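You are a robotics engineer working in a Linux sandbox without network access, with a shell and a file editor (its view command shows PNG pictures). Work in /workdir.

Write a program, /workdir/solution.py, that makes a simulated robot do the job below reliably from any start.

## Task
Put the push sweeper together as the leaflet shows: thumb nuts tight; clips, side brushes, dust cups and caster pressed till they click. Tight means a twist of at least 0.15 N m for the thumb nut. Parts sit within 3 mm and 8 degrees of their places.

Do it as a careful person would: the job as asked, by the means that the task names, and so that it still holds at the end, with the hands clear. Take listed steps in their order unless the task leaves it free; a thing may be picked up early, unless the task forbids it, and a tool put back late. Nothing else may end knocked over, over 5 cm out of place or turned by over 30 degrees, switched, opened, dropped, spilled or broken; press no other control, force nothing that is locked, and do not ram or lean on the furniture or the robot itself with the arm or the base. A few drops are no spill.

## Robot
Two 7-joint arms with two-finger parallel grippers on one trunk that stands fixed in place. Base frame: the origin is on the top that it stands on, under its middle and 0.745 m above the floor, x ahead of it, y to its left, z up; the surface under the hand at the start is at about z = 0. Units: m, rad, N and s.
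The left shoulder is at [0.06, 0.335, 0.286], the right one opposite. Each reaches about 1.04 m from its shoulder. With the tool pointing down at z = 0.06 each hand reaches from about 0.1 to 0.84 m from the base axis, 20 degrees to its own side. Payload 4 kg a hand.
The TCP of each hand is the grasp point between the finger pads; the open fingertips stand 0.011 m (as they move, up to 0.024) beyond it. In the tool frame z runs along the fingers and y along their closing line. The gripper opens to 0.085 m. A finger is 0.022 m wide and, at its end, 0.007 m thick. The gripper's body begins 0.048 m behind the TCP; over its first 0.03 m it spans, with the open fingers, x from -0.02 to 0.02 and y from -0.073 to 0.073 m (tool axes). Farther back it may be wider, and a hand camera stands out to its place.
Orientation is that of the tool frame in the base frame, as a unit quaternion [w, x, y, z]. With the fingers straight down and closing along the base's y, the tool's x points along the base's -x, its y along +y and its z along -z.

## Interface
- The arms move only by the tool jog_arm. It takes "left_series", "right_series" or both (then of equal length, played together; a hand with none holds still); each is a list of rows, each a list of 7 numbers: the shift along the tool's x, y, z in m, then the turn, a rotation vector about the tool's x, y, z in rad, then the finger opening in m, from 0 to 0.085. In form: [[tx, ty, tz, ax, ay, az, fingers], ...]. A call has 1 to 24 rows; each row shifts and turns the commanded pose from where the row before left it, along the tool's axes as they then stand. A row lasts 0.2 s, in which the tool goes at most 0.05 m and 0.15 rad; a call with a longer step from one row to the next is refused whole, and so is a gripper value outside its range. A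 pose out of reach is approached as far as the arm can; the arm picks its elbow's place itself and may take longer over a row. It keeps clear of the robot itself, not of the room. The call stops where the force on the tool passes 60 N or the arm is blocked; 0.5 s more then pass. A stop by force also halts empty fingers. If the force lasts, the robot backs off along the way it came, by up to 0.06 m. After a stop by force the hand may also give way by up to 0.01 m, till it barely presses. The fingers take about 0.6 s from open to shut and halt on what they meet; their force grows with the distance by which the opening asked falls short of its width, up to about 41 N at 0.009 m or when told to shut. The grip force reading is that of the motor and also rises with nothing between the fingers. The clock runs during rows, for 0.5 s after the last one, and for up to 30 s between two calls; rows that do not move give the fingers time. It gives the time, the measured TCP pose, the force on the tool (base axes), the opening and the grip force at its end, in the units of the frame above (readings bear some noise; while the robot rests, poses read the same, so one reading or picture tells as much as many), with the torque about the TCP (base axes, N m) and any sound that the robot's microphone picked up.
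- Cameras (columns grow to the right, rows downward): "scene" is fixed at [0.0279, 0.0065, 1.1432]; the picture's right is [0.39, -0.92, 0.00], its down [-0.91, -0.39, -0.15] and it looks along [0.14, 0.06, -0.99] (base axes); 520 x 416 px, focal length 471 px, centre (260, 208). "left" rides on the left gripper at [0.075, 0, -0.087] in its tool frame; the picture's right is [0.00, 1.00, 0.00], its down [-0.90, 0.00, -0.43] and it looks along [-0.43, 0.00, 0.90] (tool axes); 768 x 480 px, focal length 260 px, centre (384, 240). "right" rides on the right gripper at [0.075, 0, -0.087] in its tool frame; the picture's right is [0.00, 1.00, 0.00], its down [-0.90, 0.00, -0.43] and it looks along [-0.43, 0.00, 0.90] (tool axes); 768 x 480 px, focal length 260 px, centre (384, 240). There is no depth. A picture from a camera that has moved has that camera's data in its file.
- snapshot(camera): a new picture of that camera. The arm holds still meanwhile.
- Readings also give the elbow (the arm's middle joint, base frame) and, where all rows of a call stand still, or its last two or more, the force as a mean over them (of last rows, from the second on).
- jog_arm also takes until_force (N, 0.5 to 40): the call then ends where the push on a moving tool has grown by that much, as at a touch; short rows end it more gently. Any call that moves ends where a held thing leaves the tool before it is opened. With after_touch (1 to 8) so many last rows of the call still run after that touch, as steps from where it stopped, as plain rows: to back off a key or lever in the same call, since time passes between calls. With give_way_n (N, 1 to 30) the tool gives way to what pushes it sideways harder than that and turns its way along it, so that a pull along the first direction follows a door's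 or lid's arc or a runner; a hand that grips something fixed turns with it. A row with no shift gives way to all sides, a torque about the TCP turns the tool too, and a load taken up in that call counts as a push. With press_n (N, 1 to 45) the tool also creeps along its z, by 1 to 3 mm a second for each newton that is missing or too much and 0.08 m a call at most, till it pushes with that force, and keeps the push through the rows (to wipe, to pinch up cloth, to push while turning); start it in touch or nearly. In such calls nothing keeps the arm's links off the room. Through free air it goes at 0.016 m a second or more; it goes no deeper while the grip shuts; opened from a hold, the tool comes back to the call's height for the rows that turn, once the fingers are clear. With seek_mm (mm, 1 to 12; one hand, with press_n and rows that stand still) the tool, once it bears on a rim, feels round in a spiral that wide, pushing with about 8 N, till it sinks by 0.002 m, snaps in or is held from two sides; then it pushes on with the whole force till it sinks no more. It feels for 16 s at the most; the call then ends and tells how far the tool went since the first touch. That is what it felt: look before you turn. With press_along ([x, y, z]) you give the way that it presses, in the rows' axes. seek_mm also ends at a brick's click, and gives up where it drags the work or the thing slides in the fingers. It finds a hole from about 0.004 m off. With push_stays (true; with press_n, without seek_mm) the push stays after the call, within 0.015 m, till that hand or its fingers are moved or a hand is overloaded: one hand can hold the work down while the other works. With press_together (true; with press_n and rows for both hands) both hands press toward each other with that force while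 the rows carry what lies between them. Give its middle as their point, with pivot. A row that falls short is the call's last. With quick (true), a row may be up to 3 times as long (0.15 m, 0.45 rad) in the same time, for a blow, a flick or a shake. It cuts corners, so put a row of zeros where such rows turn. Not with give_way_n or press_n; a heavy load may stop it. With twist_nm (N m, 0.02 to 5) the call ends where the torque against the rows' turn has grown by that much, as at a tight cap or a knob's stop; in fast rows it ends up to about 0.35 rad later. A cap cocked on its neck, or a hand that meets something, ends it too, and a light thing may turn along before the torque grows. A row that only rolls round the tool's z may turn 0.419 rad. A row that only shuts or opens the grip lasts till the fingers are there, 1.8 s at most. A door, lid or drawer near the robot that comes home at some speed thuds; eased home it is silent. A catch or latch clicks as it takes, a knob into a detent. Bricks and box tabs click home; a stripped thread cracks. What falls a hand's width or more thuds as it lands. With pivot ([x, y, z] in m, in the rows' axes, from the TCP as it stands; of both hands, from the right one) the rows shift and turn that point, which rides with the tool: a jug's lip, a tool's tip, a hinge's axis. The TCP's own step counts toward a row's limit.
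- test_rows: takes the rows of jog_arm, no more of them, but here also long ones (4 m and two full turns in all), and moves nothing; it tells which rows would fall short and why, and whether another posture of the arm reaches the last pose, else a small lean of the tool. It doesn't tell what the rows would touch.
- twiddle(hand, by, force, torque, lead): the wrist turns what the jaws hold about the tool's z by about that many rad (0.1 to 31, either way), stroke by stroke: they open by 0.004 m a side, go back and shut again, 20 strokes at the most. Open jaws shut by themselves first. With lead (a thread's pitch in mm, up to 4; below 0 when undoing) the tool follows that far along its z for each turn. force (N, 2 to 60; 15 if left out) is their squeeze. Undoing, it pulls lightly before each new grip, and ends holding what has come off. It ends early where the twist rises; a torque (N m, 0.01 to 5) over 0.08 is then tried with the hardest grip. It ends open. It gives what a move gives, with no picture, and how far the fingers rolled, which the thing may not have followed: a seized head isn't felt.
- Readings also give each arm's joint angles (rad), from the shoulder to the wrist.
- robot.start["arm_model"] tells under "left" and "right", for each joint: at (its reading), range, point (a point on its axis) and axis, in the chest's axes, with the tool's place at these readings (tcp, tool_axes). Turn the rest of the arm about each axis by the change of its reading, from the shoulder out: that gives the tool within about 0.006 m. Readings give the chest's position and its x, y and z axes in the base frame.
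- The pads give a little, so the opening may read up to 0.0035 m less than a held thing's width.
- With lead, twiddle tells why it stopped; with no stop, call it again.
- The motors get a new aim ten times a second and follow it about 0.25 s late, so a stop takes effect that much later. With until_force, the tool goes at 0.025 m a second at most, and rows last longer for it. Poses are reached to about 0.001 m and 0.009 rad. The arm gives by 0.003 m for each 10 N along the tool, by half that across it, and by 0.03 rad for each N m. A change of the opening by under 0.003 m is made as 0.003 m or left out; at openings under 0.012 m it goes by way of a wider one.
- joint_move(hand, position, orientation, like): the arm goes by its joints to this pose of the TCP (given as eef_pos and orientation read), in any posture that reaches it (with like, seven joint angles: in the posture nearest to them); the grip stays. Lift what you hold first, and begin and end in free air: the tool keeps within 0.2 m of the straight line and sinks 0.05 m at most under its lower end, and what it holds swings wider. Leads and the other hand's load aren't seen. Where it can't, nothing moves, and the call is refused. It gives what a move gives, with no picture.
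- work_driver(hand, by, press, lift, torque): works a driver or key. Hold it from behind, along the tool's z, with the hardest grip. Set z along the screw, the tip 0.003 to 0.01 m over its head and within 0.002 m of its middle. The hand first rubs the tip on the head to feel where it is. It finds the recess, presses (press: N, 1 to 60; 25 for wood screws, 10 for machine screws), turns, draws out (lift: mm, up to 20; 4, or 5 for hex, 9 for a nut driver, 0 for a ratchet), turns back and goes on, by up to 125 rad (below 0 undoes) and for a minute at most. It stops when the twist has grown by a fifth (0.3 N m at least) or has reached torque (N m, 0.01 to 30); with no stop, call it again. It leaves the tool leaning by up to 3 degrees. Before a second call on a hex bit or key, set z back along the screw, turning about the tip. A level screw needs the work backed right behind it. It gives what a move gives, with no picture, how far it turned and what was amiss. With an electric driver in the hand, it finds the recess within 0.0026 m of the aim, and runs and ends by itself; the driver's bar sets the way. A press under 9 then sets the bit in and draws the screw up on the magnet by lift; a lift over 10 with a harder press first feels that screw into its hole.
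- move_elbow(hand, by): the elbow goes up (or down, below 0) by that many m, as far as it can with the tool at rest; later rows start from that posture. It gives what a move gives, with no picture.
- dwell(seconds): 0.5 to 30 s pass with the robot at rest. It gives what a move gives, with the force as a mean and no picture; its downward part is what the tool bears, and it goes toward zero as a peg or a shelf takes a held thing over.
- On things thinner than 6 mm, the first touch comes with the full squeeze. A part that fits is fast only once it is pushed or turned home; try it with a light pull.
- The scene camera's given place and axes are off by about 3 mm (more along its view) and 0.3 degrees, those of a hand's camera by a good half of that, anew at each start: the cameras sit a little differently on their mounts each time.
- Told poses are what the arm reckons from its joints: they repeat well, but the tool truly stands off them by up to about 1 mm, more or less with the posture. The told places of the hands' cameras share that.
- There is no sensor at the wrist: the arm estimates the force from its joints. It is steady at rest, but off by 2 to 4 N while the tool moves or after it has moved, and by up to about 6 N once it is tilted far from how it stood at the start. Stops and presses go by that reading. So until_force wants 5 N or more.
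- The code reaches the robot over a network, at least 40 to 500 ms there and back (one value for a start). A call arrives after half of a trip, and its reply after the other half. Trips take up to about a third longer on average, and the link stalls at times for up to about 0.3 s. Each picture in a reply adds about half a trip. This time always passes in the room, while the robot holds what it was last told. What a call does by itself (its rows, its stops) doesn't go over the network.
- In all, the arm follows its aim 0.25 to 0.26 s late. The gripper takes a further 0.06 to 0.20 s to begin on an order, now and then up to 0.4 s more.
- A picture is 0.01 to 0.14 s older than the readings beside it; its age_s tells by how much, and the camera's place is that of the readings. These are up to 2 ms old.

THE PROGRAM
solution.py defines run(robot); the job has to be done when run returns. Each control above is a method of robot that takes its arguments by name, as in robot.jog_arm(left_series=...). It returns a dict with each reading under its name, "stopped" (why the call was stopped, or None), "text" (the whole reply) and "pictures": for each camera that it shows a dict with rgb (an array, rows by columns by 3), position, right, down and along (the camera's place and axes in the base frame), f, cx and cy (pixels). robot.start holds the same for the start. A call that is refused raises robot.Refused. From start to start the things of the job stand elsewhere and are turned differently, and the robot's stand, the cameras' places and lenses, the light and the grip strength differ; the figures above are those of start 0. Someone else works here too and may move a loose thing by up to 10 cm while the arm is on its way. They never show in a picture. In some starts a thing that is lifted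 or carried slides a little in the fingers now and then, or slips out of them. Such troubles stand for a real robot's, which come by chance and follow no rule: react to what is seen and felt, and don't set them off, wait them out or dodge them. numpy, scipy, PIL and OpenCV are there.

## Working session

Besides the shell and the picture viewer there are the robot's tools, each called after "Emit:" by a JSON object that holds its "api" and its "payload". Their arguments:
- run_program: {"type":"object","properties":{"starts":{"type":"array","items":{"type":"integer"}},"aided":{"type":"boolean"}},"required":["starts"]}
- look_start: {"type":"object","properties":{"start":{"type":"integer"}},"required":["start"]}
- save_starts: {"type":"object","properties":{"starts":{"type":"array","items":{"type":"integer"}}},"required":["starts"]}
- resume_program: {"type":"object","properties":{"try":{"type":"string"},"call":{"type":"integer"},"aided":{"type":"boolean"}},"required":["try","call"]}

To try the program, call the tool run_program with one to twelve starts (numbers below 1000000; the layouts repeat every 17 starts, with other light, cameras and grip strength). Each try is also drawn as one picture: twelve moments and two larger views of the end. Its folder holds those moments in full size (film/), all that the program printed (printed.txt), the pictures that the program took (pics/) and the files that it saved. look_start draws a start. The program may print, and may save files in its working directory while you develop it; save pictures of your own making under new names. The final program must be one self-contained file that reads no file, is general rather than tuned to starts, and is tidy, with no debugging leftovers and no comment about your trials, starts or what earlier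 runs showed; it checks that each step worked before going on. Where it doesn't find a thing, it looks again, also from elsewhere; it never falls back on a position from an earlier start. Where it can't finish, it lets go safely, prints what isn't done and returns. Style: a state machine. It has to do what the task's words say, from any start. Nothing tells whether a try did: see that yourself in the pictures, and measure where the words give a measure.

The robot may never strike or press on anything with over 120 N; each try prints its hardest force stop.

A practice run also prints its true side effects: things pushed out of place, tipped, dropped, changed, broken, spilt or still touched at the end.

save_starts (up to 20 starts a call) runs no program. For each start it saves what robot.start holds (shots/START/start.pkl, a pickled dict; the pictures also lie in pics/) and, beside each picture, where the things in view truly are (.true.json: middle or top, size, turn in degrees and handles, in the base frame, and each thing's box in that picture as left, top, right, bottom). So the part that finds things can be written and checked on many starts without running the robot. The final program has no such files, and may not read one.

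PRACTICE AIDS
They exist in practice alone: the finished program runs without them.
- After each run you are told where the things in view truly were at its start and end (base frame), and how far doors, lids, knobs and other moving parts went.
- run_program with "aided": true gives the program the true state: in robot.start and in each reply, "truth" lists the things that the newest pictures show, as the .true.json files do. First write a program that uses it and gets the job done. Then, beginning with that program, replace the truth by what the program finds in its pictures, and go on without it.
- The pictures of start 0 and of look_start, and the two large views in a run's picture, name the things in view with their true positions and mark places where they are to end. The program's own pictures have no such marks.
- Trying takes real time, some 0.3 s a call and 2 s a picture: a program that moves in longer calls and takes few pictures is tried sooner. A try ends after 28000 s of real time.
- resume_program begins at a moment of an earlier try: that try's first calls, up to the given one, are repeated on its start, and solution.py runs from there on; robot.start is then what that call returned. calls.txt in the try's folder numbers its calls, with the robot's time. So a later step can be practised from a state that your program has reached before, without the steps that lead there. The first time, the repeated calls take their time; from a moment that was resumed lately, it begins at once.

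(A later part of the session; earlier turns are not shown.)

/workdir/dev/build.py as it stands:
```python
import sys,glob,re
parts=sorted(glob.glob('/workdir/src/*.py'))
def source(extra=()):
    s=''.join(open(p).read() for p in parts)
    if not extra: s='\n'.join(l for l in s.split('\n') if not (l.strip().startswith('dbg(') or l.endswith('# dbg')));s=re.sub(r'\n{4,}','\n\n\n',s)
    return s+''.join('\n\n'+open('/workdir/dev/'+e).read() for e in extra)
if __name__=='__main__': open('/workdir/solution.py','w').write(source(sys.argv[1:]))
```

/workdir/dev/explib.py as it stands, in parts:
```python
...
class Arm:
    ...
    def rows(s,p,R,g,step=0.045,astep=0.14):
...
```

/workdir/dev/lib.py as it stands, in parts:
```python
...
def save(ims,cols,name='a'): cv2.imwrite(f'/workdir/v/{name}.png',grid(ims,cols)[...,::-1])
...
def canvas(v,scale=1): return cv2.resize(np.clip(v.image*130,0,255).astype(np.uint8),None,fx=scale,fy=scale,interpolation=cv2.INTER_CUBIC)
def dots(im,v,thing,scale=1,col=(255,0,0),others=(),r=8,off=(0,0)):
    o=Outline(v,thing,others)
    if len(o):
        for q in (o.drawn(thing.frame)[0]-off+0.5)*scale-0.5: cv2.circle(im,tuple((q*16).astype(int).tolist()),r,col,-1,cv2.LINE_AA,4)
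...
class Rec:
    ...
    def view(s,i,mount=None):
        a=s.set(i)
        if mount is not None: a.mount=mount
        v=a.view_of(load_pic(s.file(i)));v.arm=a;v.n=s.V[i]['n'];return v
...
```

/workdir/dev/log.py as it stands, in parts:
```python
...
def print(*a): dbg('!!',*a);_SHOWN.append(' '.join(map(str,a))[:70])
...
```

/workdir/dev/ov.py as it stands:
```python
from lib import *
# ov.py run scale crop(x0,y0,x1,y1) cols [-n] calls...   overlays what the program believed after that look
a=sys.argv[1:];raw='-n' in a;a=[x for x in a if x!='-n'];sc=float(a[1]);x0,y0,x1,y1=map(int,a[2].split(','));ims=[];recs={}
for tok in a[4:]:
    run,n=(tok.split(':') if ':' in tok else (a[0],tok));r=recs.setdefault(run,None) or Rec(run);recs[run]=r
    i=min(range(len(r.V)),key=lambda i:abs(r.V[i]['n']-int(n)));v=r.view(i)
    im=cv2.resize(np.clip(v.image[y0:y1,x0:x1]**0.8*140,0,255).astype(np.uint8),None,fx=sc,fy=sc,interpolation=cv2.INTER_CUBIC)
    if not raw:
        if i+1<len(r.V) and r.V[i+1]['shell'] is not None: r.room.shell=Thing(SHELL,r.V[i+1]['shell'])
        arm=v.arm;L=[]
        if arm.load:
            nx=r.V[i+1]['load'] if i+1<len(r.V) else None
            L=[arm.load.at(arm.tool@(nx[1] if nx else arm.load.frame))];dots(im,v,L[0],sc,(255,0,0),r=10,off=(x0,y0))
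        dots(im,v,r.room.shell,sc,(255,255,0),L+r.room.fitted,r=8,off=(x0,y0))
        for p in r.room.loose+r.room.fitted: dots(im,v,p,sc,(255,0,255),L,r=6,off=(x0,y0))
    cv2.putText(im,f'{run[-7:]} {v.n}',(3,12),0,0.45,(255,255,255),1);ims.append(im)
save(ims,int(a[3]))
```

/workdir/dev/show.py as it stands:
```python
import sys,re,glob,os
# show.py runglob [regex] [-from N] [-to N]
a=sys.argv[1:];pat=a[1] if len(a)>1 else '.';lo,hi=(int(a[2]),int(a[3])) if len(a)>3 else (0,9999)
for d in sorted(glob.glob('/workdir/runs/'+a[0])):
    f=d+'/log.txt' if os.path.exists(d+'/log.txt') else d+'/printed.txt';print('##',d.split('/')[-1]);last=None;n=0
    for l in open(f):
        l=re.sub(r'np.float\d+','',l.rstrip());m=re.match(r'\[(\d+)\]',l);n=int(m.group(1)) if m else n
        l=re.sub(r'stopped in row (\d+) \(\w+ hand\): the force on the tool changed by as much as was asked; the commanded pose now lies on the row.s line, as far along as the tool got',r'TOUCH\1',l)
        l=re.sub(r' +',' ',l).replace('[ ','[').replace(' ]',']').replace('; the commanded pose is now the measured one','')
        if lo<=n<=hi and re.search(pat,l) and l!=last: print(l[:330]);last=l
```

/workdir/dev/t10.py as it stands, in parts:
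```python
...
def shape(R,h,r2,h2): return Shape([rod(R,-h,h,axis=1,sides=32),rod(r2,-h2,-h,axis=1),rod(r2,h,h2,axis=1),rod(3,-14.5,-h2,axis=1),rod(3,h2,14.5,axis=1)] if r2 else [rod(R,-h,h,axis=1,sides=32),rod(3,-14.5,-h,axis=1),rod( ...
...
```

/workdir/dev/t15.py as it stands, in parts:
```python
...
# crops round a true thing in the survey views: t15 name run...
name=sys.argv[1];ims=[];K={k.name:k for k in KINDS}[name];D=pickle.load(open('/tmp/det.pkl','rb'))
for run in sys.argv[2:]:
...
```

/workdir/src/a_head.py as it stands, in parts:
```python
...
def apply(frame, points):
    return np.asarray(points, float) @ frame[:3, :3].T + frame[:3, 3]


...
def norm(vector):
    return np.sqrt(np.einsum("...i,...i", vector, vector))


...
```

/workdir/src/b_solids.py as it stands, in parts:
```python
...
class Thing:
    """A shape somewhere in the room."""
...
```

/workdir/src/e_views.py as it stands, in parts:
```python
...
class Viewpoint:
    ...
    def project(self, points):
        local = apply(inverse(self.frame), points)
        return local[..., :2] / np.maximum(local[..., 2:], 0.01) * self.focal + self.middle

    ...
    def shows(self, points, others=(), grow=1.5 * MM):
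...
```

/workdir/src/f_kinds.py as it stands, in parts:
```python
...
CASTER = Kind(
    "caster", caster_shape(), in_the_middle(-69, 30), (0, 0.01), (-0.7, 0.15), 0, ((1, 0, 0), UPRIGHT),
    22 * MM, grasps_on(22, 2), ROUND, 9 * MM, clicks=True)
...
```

View /workdir/v/a.png

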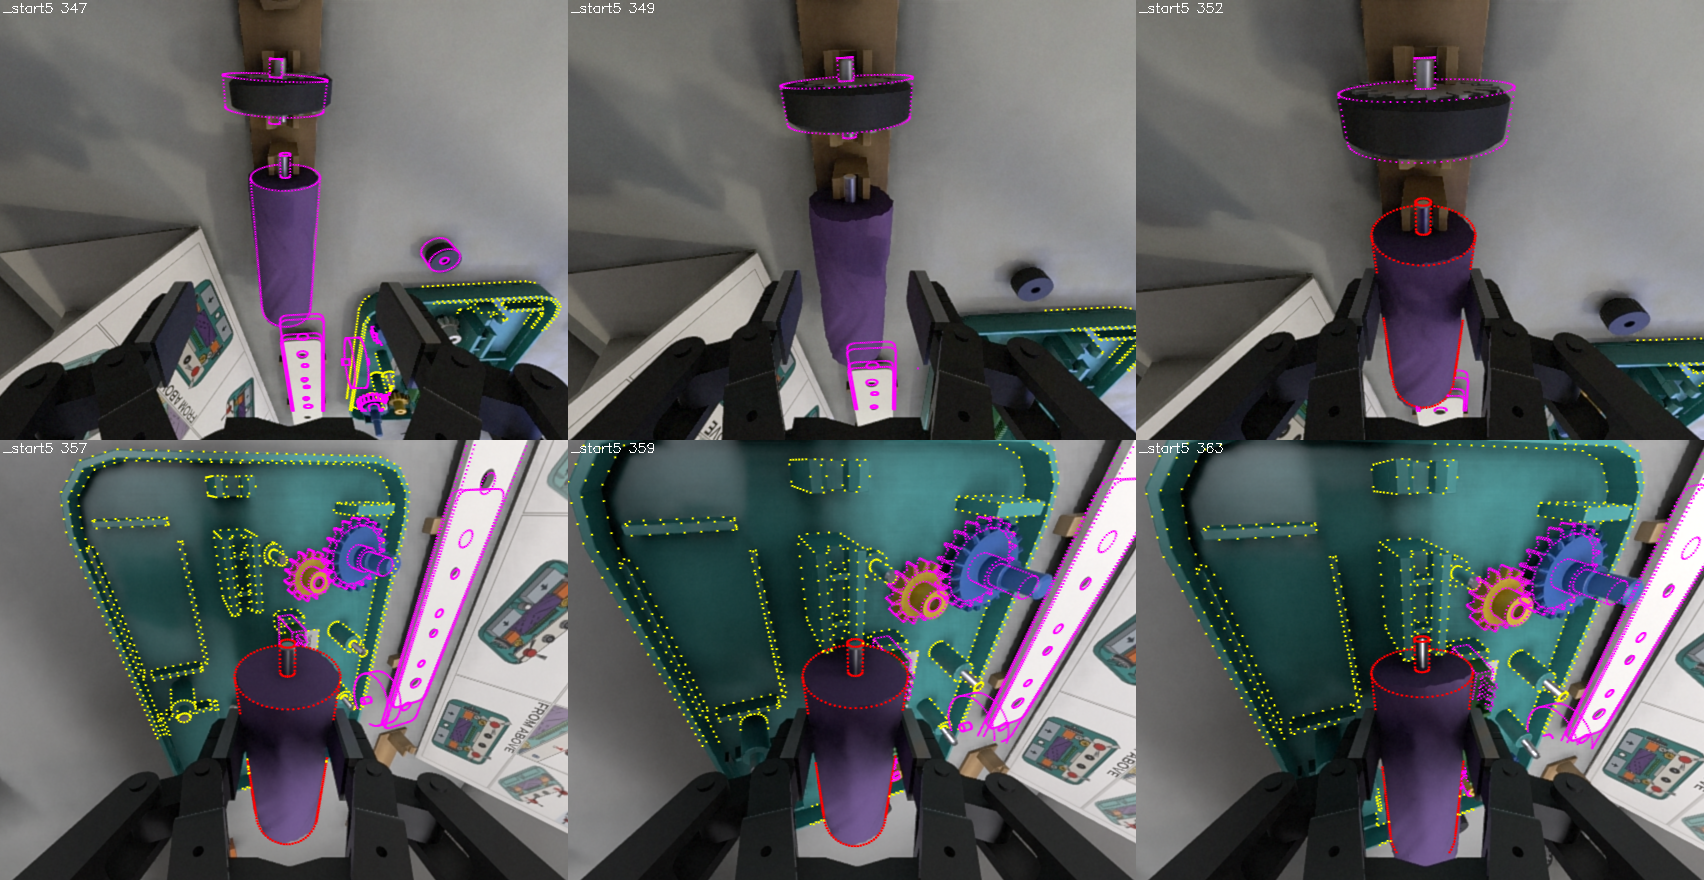

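```bash
cd /workdir/dev; python ov.py 013_start5 4 290,20,480,180 2 352 -n; cp ../v/a.png ../v/b.png; python - <<'E'
from lib import *
D=pickle.load(open('/tmp/det.pkl','rb'));ims=[]
for run in D:
    r=Rec(run);c=[apply(f,CASTER.shape.centre) for i,k,f,s,d in D[run] if k=='caster']
    best=max(((sum(s2 for i2,k2,f2,s2,d2 in D[run] if k2=='caster' and norm(f2[:3,3]-f[:3,3])<0.015)+s,f) for i,k,f,s,d in D[run] if k=='caster'),key=lambda t:t[0])[1]
    c=apply(best,CASTER.shape.centre);rows=[]
    for i in range(2,len(r.V)):
        e=r.V[i];d=norm(np.array(e['pos'])-c)
        if d<0.4: rows.append((d,i))
    n=0
    for d,i in sorted(rows):
        v=r.view(i)
        if n<3 and v.shows(c[None],grow=0.01)[0] and abs(v.project(c)-[384,240]).max()<330:
            p=v.project(c).astype(int);R=30;S=4;im=cv2.resize(np.pad(canvas(v),((R,R),(R,R),(0,0)))[p[1]:p[1]+2*R,p[0]:p[0]+2*R],None,fx=S,fy=S,interpolation=cv2.INTER_CUBIC);n+=1
            if n==2: dots(im,v,Thing(CASTER.shape,best),S,(255,0,0),r=10,off=p-R)
            cv2.putText(im,f'{run[-6:]} {i} {d:.2f}',(3,12),0,0.45,(255,255,0),1);ims.append(im)
save(ims,6)
E
```

```text
(no output)
```

View /workdir/v/b.png

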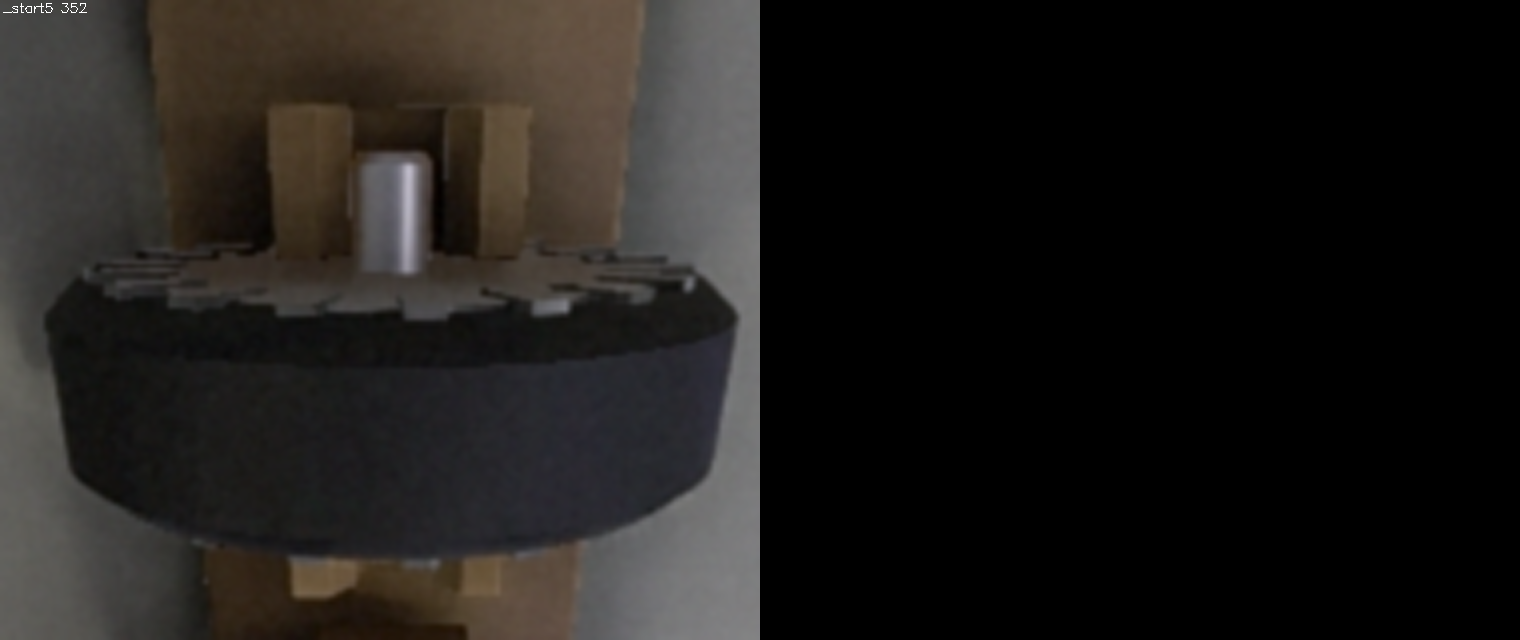

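View /workdir/v/a.png

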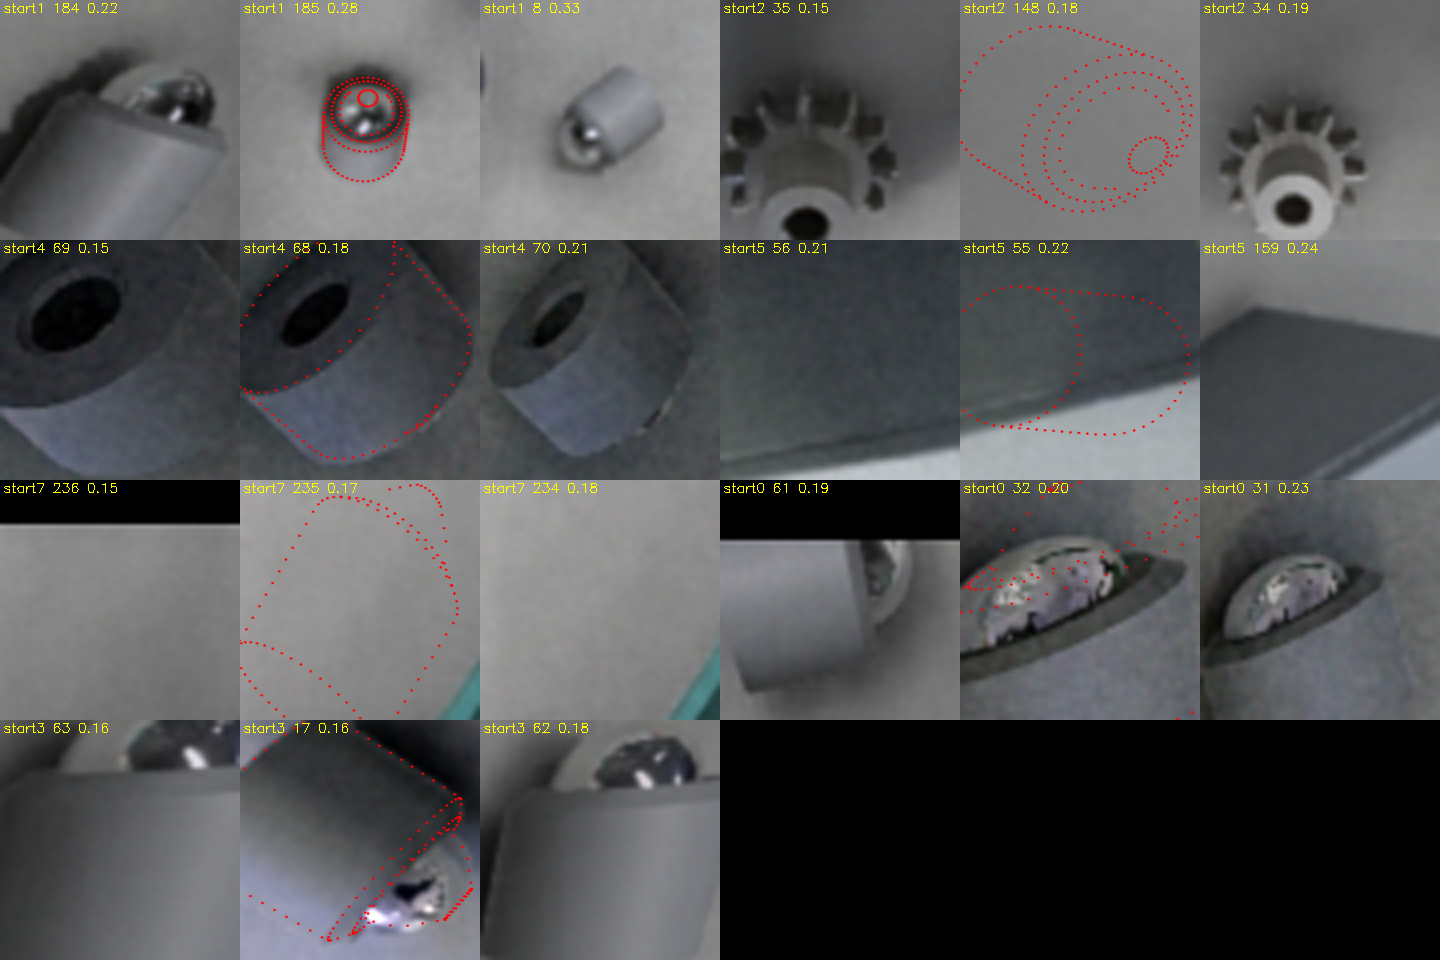

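```bash
cd /workdir; sed -n '545,549p' runs/013_start2/calls.txt | cut -c1-400; grep -c . runs/013_start2/calls.txt; grep -i -h "refus" runs/013_*/calls.txt | cut -c1-400; for s in 2:547 4:520 4:643 7:625 7:630; do python dev/show.py 013_start${s%:*} '.' $((${s#*:}-3)) ${s#*:} | cut -c1-120 | head -8; done
```

```text
545 1060.4 s jog_arm
546 1060.7 s snapshot
547 1063.0 s jog_arm
548 1064.8 s jog_arm
549 1066.4 s jog_arm
722
## 013_start2
[544] down [0.36 -0.45 -0.04] [0.1 -0.2 -0.] [-0.5 -0.7 0.5]
[545] width 27.2 34.9 [-0.4 -0.6 0.8]
[546] load 0.67 [0.13 0.13 -0.09] [-0.1 0.2 0.2] 27.2
[547] ALIGN 1063.0
[547] !! setback: joint_move was refused: it found no way there; nothing moved
[547] RECOVER 1063.0
## 013_start4
[517] SET_ASIDE 957.0
[520] !! setback: joint_move was refused: it found no way there; nothing moved
[520] RECOVER 967.7
## 013_start4
[642] shell 0.66 [0.25 0.24 -0.26] [0. 0.1 -0.]
[642] placed 0.15 [0.01 -0.08 3.09] [-0.2 0.3 -0.3]
[642] CHOOSE 1473.3
[642] PLAN side brush left 0.29 [0.061 0.087 0.039] [0.455 0.125 0.008] tilt 0
[642] PICK 1473.3
[643] !! setback: joint_move was refused: it found no way there; nothing moved
[643] RECOVER 1481.9
## 013_start7
[623] notice ['side 0.81', 'cover0.39']
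[623] CHOOSE 1375.5
[623] PLAN side brush left 3.15 [0.061 0.087 0.039] [0.146 -0.418 0.008] tilt 20
[623] PICK 1375.5
[625] !! setback: joint_move was refused: it found no way there; nothing moved
[625] RECOVER 1386.1
## 013_start7
[629] notice []
[629] CHOOSE 1390.0
[629] PLAN side brush left 4.95 [0.061 0.087 0.039] [0.146 -0.418 0.008] tilt 20
[629] PICK 1390.0
[630] !! setback: joint_move was refused: it found no way there; nothing moved
[630] RECOVER 1395.0
```

```bash
cd /workdir; python dev/show.py 013_start2 'probe|load|shell' 485 527 | cut -c1-110 | paste - - - | cut -c1-250;  cd dev; python ov.py 013_start2 2 270,110,500,330 4 491 494 497 500 503 506 512 525 013_start4:359 013_start4:365 013_start4:419 013_start4:424
```

```text
## 013_start2	[485] load 0.72 [0.25 -0.21 0.19] [-0.4 -0.2 -2.4] 27.2	[488] load 0.56 [2.23 0.05 -1.98] [-0.1 -8.1 0.2] 27.2
[488] shell 0.89 [1.05 -0.02 0.16] [-0.1 0. 1.1]	[490] load 0.48 [-2.99 0.01 2.88] [-0. -3.7 0.] 27.2	[490] shell 0.89 [0.09 -0.22 -0.01] [-0. -0.1 -0.]
[493] probe clip [0.81 0.46] got [0.5 -0.45] z -2.93 [0.9 -0.3 1.1]	[494] load 0.57 [-3.41 0.08 -1.18] [-0. 1. 0.1] 27.2	[494] shell 0.88 [0.39 0.19 0.08] [0. -0.1 0.1]
[496] probe clip [-0.14 -0.52] got [0.09 -0.48] z -2.34 [0.2 -0.9 1.7]	[497] load 0.62 [-1.05 -0. -2.23] [-0. -6.6 0.1] 27.2	[497] shell 0.88 [0.58 -0.21 0.14] [0. 0. 0.1]
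[499] probe clip [0.42 0.06] got [0.6 0.21] z -2.9 [-2.2 -0.1 4.9]	[500] load 0.59 [0.21 0. 0.23] [-0.1 0.2 0.1] 26.9	[500] shell 0.87 [0.91 0.15 0.08] [0. -0.1 0.3]
[502] probe clip [-0.68 1.14] got [-0.37 1.21] z -3.3 [0.5 -2.9 1.3]	[503] load 0.67 [-0.12 0. -2.97] [-0. -8.4 0.] 26.9	[503] shell 0.88 [1.59 -0.28 -0.07] [-0. 0. 0.6]
[505] probe clip [-0.2 0.26] got [-0.5 -0.31] z 1.2 [-2.6 -1.1 10.7]	[506] load 0.76 [0.97 0. -2.86] [-0. -4.2 0.1] 26.9	[506] shell 0.87 [0.7 -0.12 0.23] [0. -0.1 0.1]
[508] probe clip [-0.37 0.65] got [-0.99 1.36] z 4.04 [-2.9 -2.1 31.7]	[509] load 0.75 [0.16 0. 1.11] [-0.1 0.1 0.2] 26.9	[509] shell 0.78 [2.35 0.92 -0.29] [0. -0. 0.1]
[511] probe clip [0.04 0.77] got [-0.56 -0.48] z 2.07 [-8.1 -3. 47.8]	[512] load 0.63 [0.14 0.02 -1.12] [-0.1 -8.1 0.2] 26.9	[512] shell 0.79 [0.26 -0.13 0.08] [0. -0. 0.]
[514] probe clip [0.06 -0.14] got [1.34 1.7] z -6.22 [-0.8 -1.7 24.6]	[515] load 0.41 [-3.19 -0.02 -1.63] [-0. 4.7 -0.] 26.9	[515] shell 0.79 [3.46 2.07 0.28] [-0. -0.1 0.1]
[517] probe clip [0.13 -0.24] got [0.02 -0.59] z -3.11 [0.2 0.9 1.5]	[518] load 0.41 [-1.09 -0. 1.69] [-0. 2.6 0.] 26.9	[518] shell 0.78 [1.31 3.84 -0.45] [-0. 0.1 0.]
[520] probe clip [-0.34 0.92] got [-0.08 0.92] z -1.55 [0. -1.9 6.7]	[521] load 0.28 [-1.18 -0. 0.51] [-0. -0.2 0.] 26.9	[521] shell 0.8 [0.5 2.4 0.09] [-0. -0. -0.1]
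[523] probe clip [0. 0.] got [0.54 0.05] z -2.09 [0.7 -2.5 3.8]	[524] load 0.22 [-2.26 0. 1.89] [0. 4.1 -0.] 26.9	[524] shell 0.78 [-0.25 3.71 0.03] [0. -0. -0.2]
```

View /workdir/v/a.png

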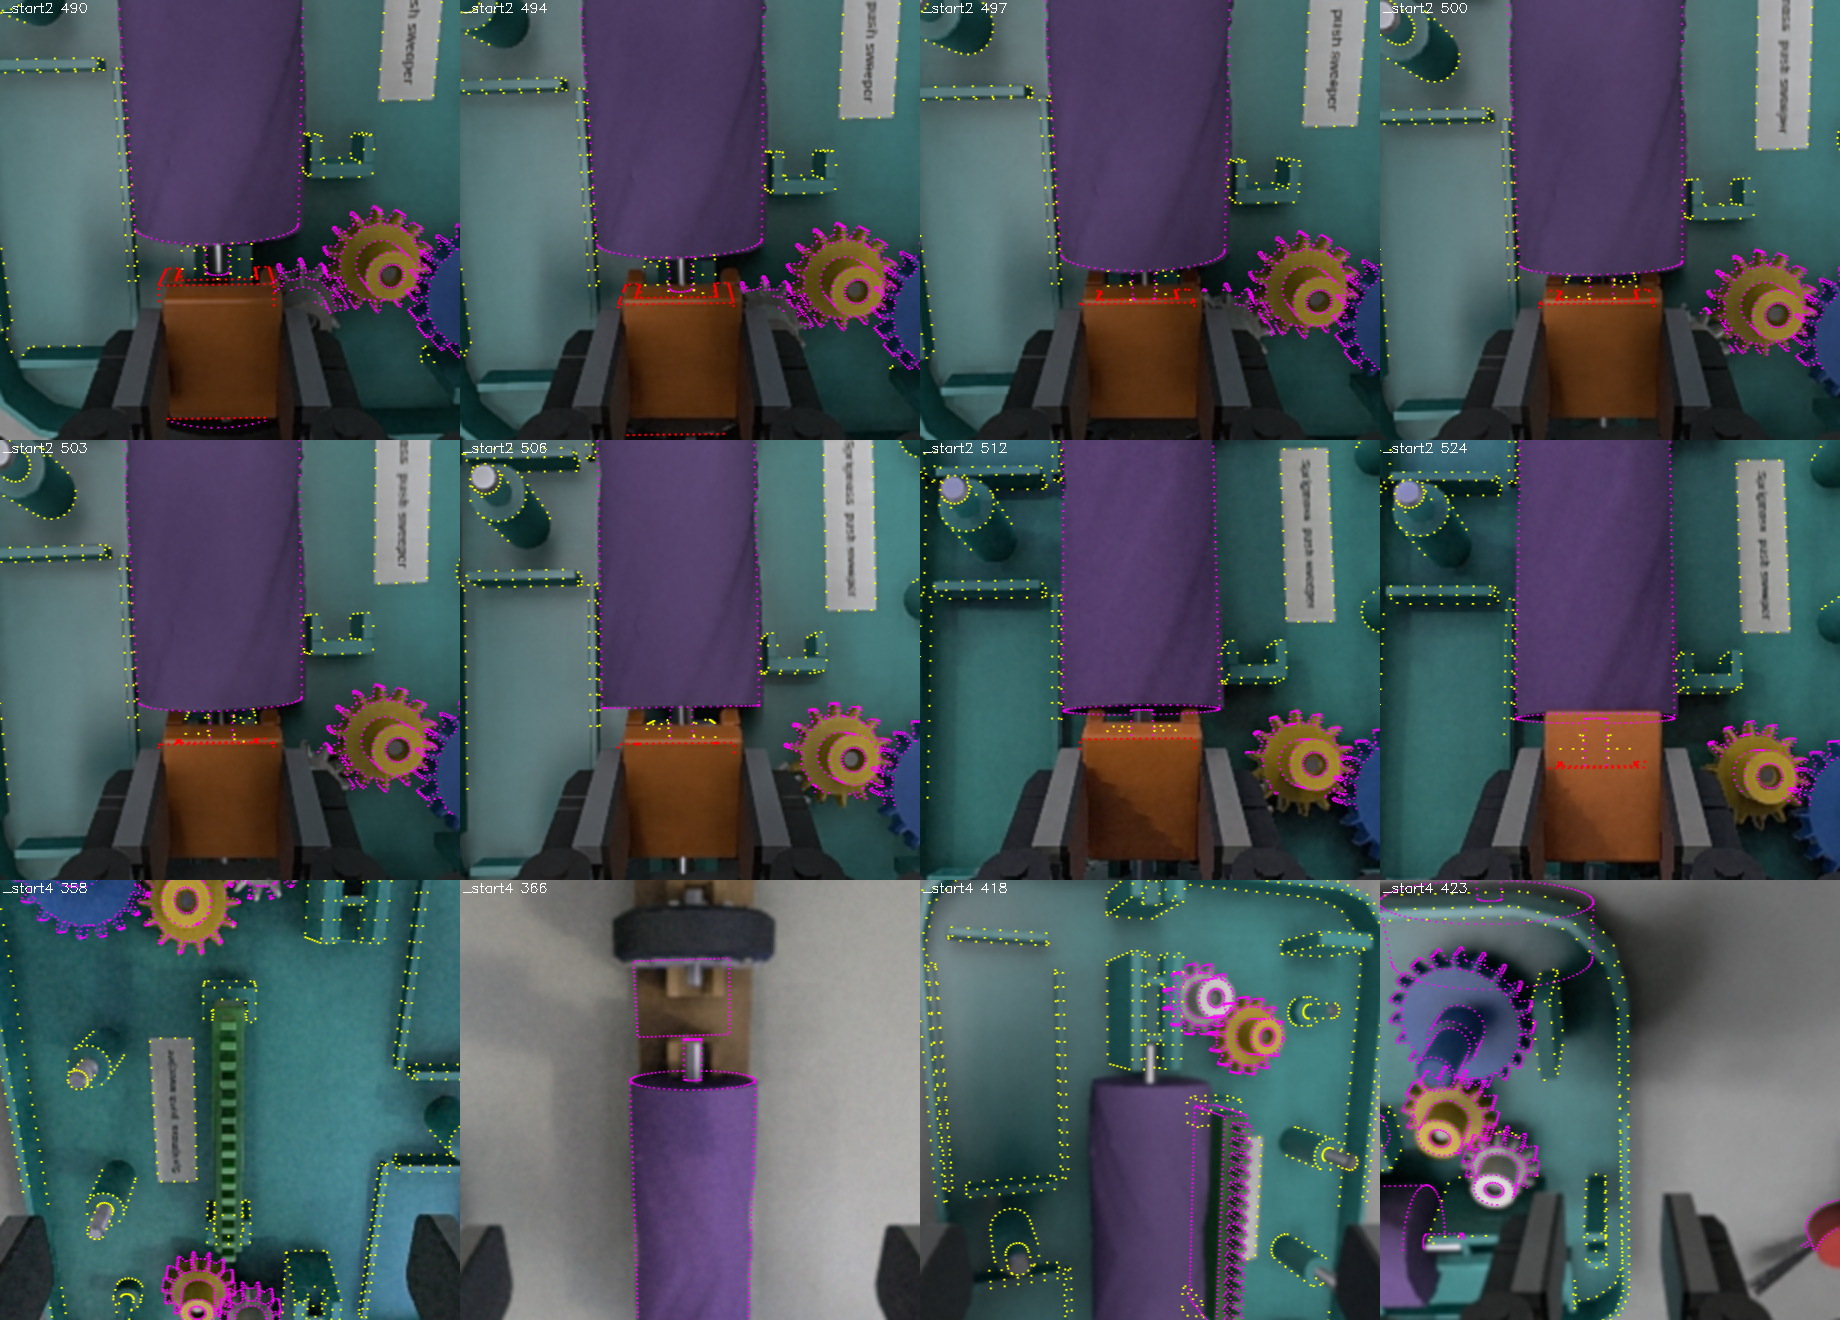

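```bash
cd /workdir; python - <<'E'
import re,glob,numpy as np
for d in sorted(glob.glob('runs/01[23]_*')):
    k=None;out=[];n=9
    for l in open(d+'/log.txt'):
        if m:=re.match(r'\[(\d+)\] PLAN (\D+?) (left|right)',l): k=m[2];n=0
        if m:=re.match(r'\[(\d+)\]\s+load (\S+) \[(.*?)\] \[(.*?)\]',l):
            n+=1;t=np.array(m[3].split(),float);r=np.array(m[4].split(),float)
            if n<=3 and (np.linalg.norm(t)>1.2 or abs(r).max()>3.5): out.append(f'{m[1]}:{k[:6]}#{n} {m[2]} ({t[0]:.1f},{t[2]:.1f},{r[1]:.0f})')
    print(d[5:],'; '.join(out))
E
```

```text
Traceback (most recent call last):
  File "<stdin>", line 4, in <module>
FileNotFoundError: [Errno 2] No such file or directory: 'runs/012_start0/log.txt'
```

```bash
cd /workdir; python - <<'E'
import re,glob,os,numpy as np
for d in sorted(glob.glob('runs/01[23]_*')):
    k=None;out=[];n=9
    for l in open(d+('/log.txt' if os.path.exists(d+'/log.txt') else '/printed.txt')):
        if m:=re.match(r'\[(\d+)\] PLAN (\D+?) (left|right)',l): k=m[2];n=0
        if m:=re.match(r'\[(\d+)\]\s+load (\S+) \[(.*?)\] \[(.*?)\]',l):
            n+=1;t=np.array(m[3].split(),float);r=np.array(m[4].split(),float)
            if n<=3 and (np.linalg.norm(t)>1.2 or abs(r).max()>3.5): out.append(f'{m[1]}:{k[:6]}#{n} {m[2]} ({t[0]:.1f},{t[2]:.1f},{r[1]:.0f})')
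    print(d[5:],'; '.join(out))
E
cd dev;  python ov.py 013_start2 3 310,190,460,330 4 485 488 013_start7:644 013_start7:649 013_start7:665 013_start7:668 013_start1:735 013_start1:752
```

```text
012_start0 
012_start1 202:wheel#2 0.63 (-0.6,1.2,4); 272:cover#1 0.66 (-0.0,0.2,-0); 276:cover#2 0.67 (-1.3,3.7,-0)
012_start2 155:roller#2 0.51 (1.0,-2.0,1); 157:roller#3 0.44 (-1.4,0.9,-0); 391:dust c#2 0.67 (-1.3,0.6,-2)
012_start3 
012_start4 
013_start1 129:small #2 0.7 (-1.9,-1.0,-0); 470:wheel#2 0.15 (1.3,3.0,-0); 486:clip#2 0.57 (-0.2,2.2,2); 488:clip#3 0.63 (0.7,-2.1,-0); 711:dust c#2 0.77 (1.6,0.2,1)
013_start2 127:small #2 0.71 (1.5,-1.1,-1); 282:large #1 0.44 (-0.7,1.9,-0); 288:large #3 0.64 (1.6,-2.0,4); 310:comb#2 0.87 (0.3,-2.4,-0); 350:roller#1 0.68 (0.9,-2.1,1); 353:roller#2 0.32 (-1.2,-3.4,6); 488:clip#2 0.56 (2.2,-2.0,-8); 490:clip#3 0.48 (-3.0,2.9,-4); 564:thumb #2 0.76 (-2.6,3.3,-7); 566:thumb #3 0.84 (-1.0,1.4,1)
013_start4 49:small #3 0.52 (0.4,-1.2,-1); 128:small #2 0.71 (1.4,0.7,-0); 130:small #3 0.55 (0.3,-1.3,-0); 262:large #2 0.38 (2.1,-1.2,-4); 375:roller#2 0.61 (1.1,-1.1,-0); 377:roller#3 0.62 (0.3,-1.4,0); 455:clip#2 0.65 (2.4,2.1,-9); 457:clip#3 0.66 (-1.8,1.4,-3); 597:thumb #3 0.4 (1.6,-3.2,1); 631:thumb #2 0.57 (-2.0,-1.1,0); 633:thumb #3 0.7 (-2.8,2.8,-3); 664:side b#2 0.48 (-2.0,2.4,1); 730:side b#2 0.86 (1.8,-1.4,4); 747:side b#2 0.46 (0.8,-3.6,5)
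013_start5 97:small #3 0.77 (1.0,-0.8,-0); 520:clip#2 0.39 (-0.7,1.4,-2); 522:clip#3 0.44 (-2.1,3.1,-2); 583:clip#3 0.68 (0.6,-1.1,-0); 637:side b#2 0.14 (-2.9,-1.3,1)
013_start7 48:small #2 0.76 (0.5,-1.8,0); 267:large #2 0.3 (0.9,2.5,6); 286:comb#2 0.67 (1.2,0.1,-0); 362:roller#3 0.67 (-0.2,-2.6,2); 560:cover#2 0.56 (1.4,3.0,-1); 575:thumb #2 0.58 (-2.3,3.2,-3); 577:thumb #3 0.78 (-2.4,2.2,-3); 649:side b#2 0.86 (-2.5,2.9,3); 668:side b#2 0.75 (-1.3,1.6,0)
```

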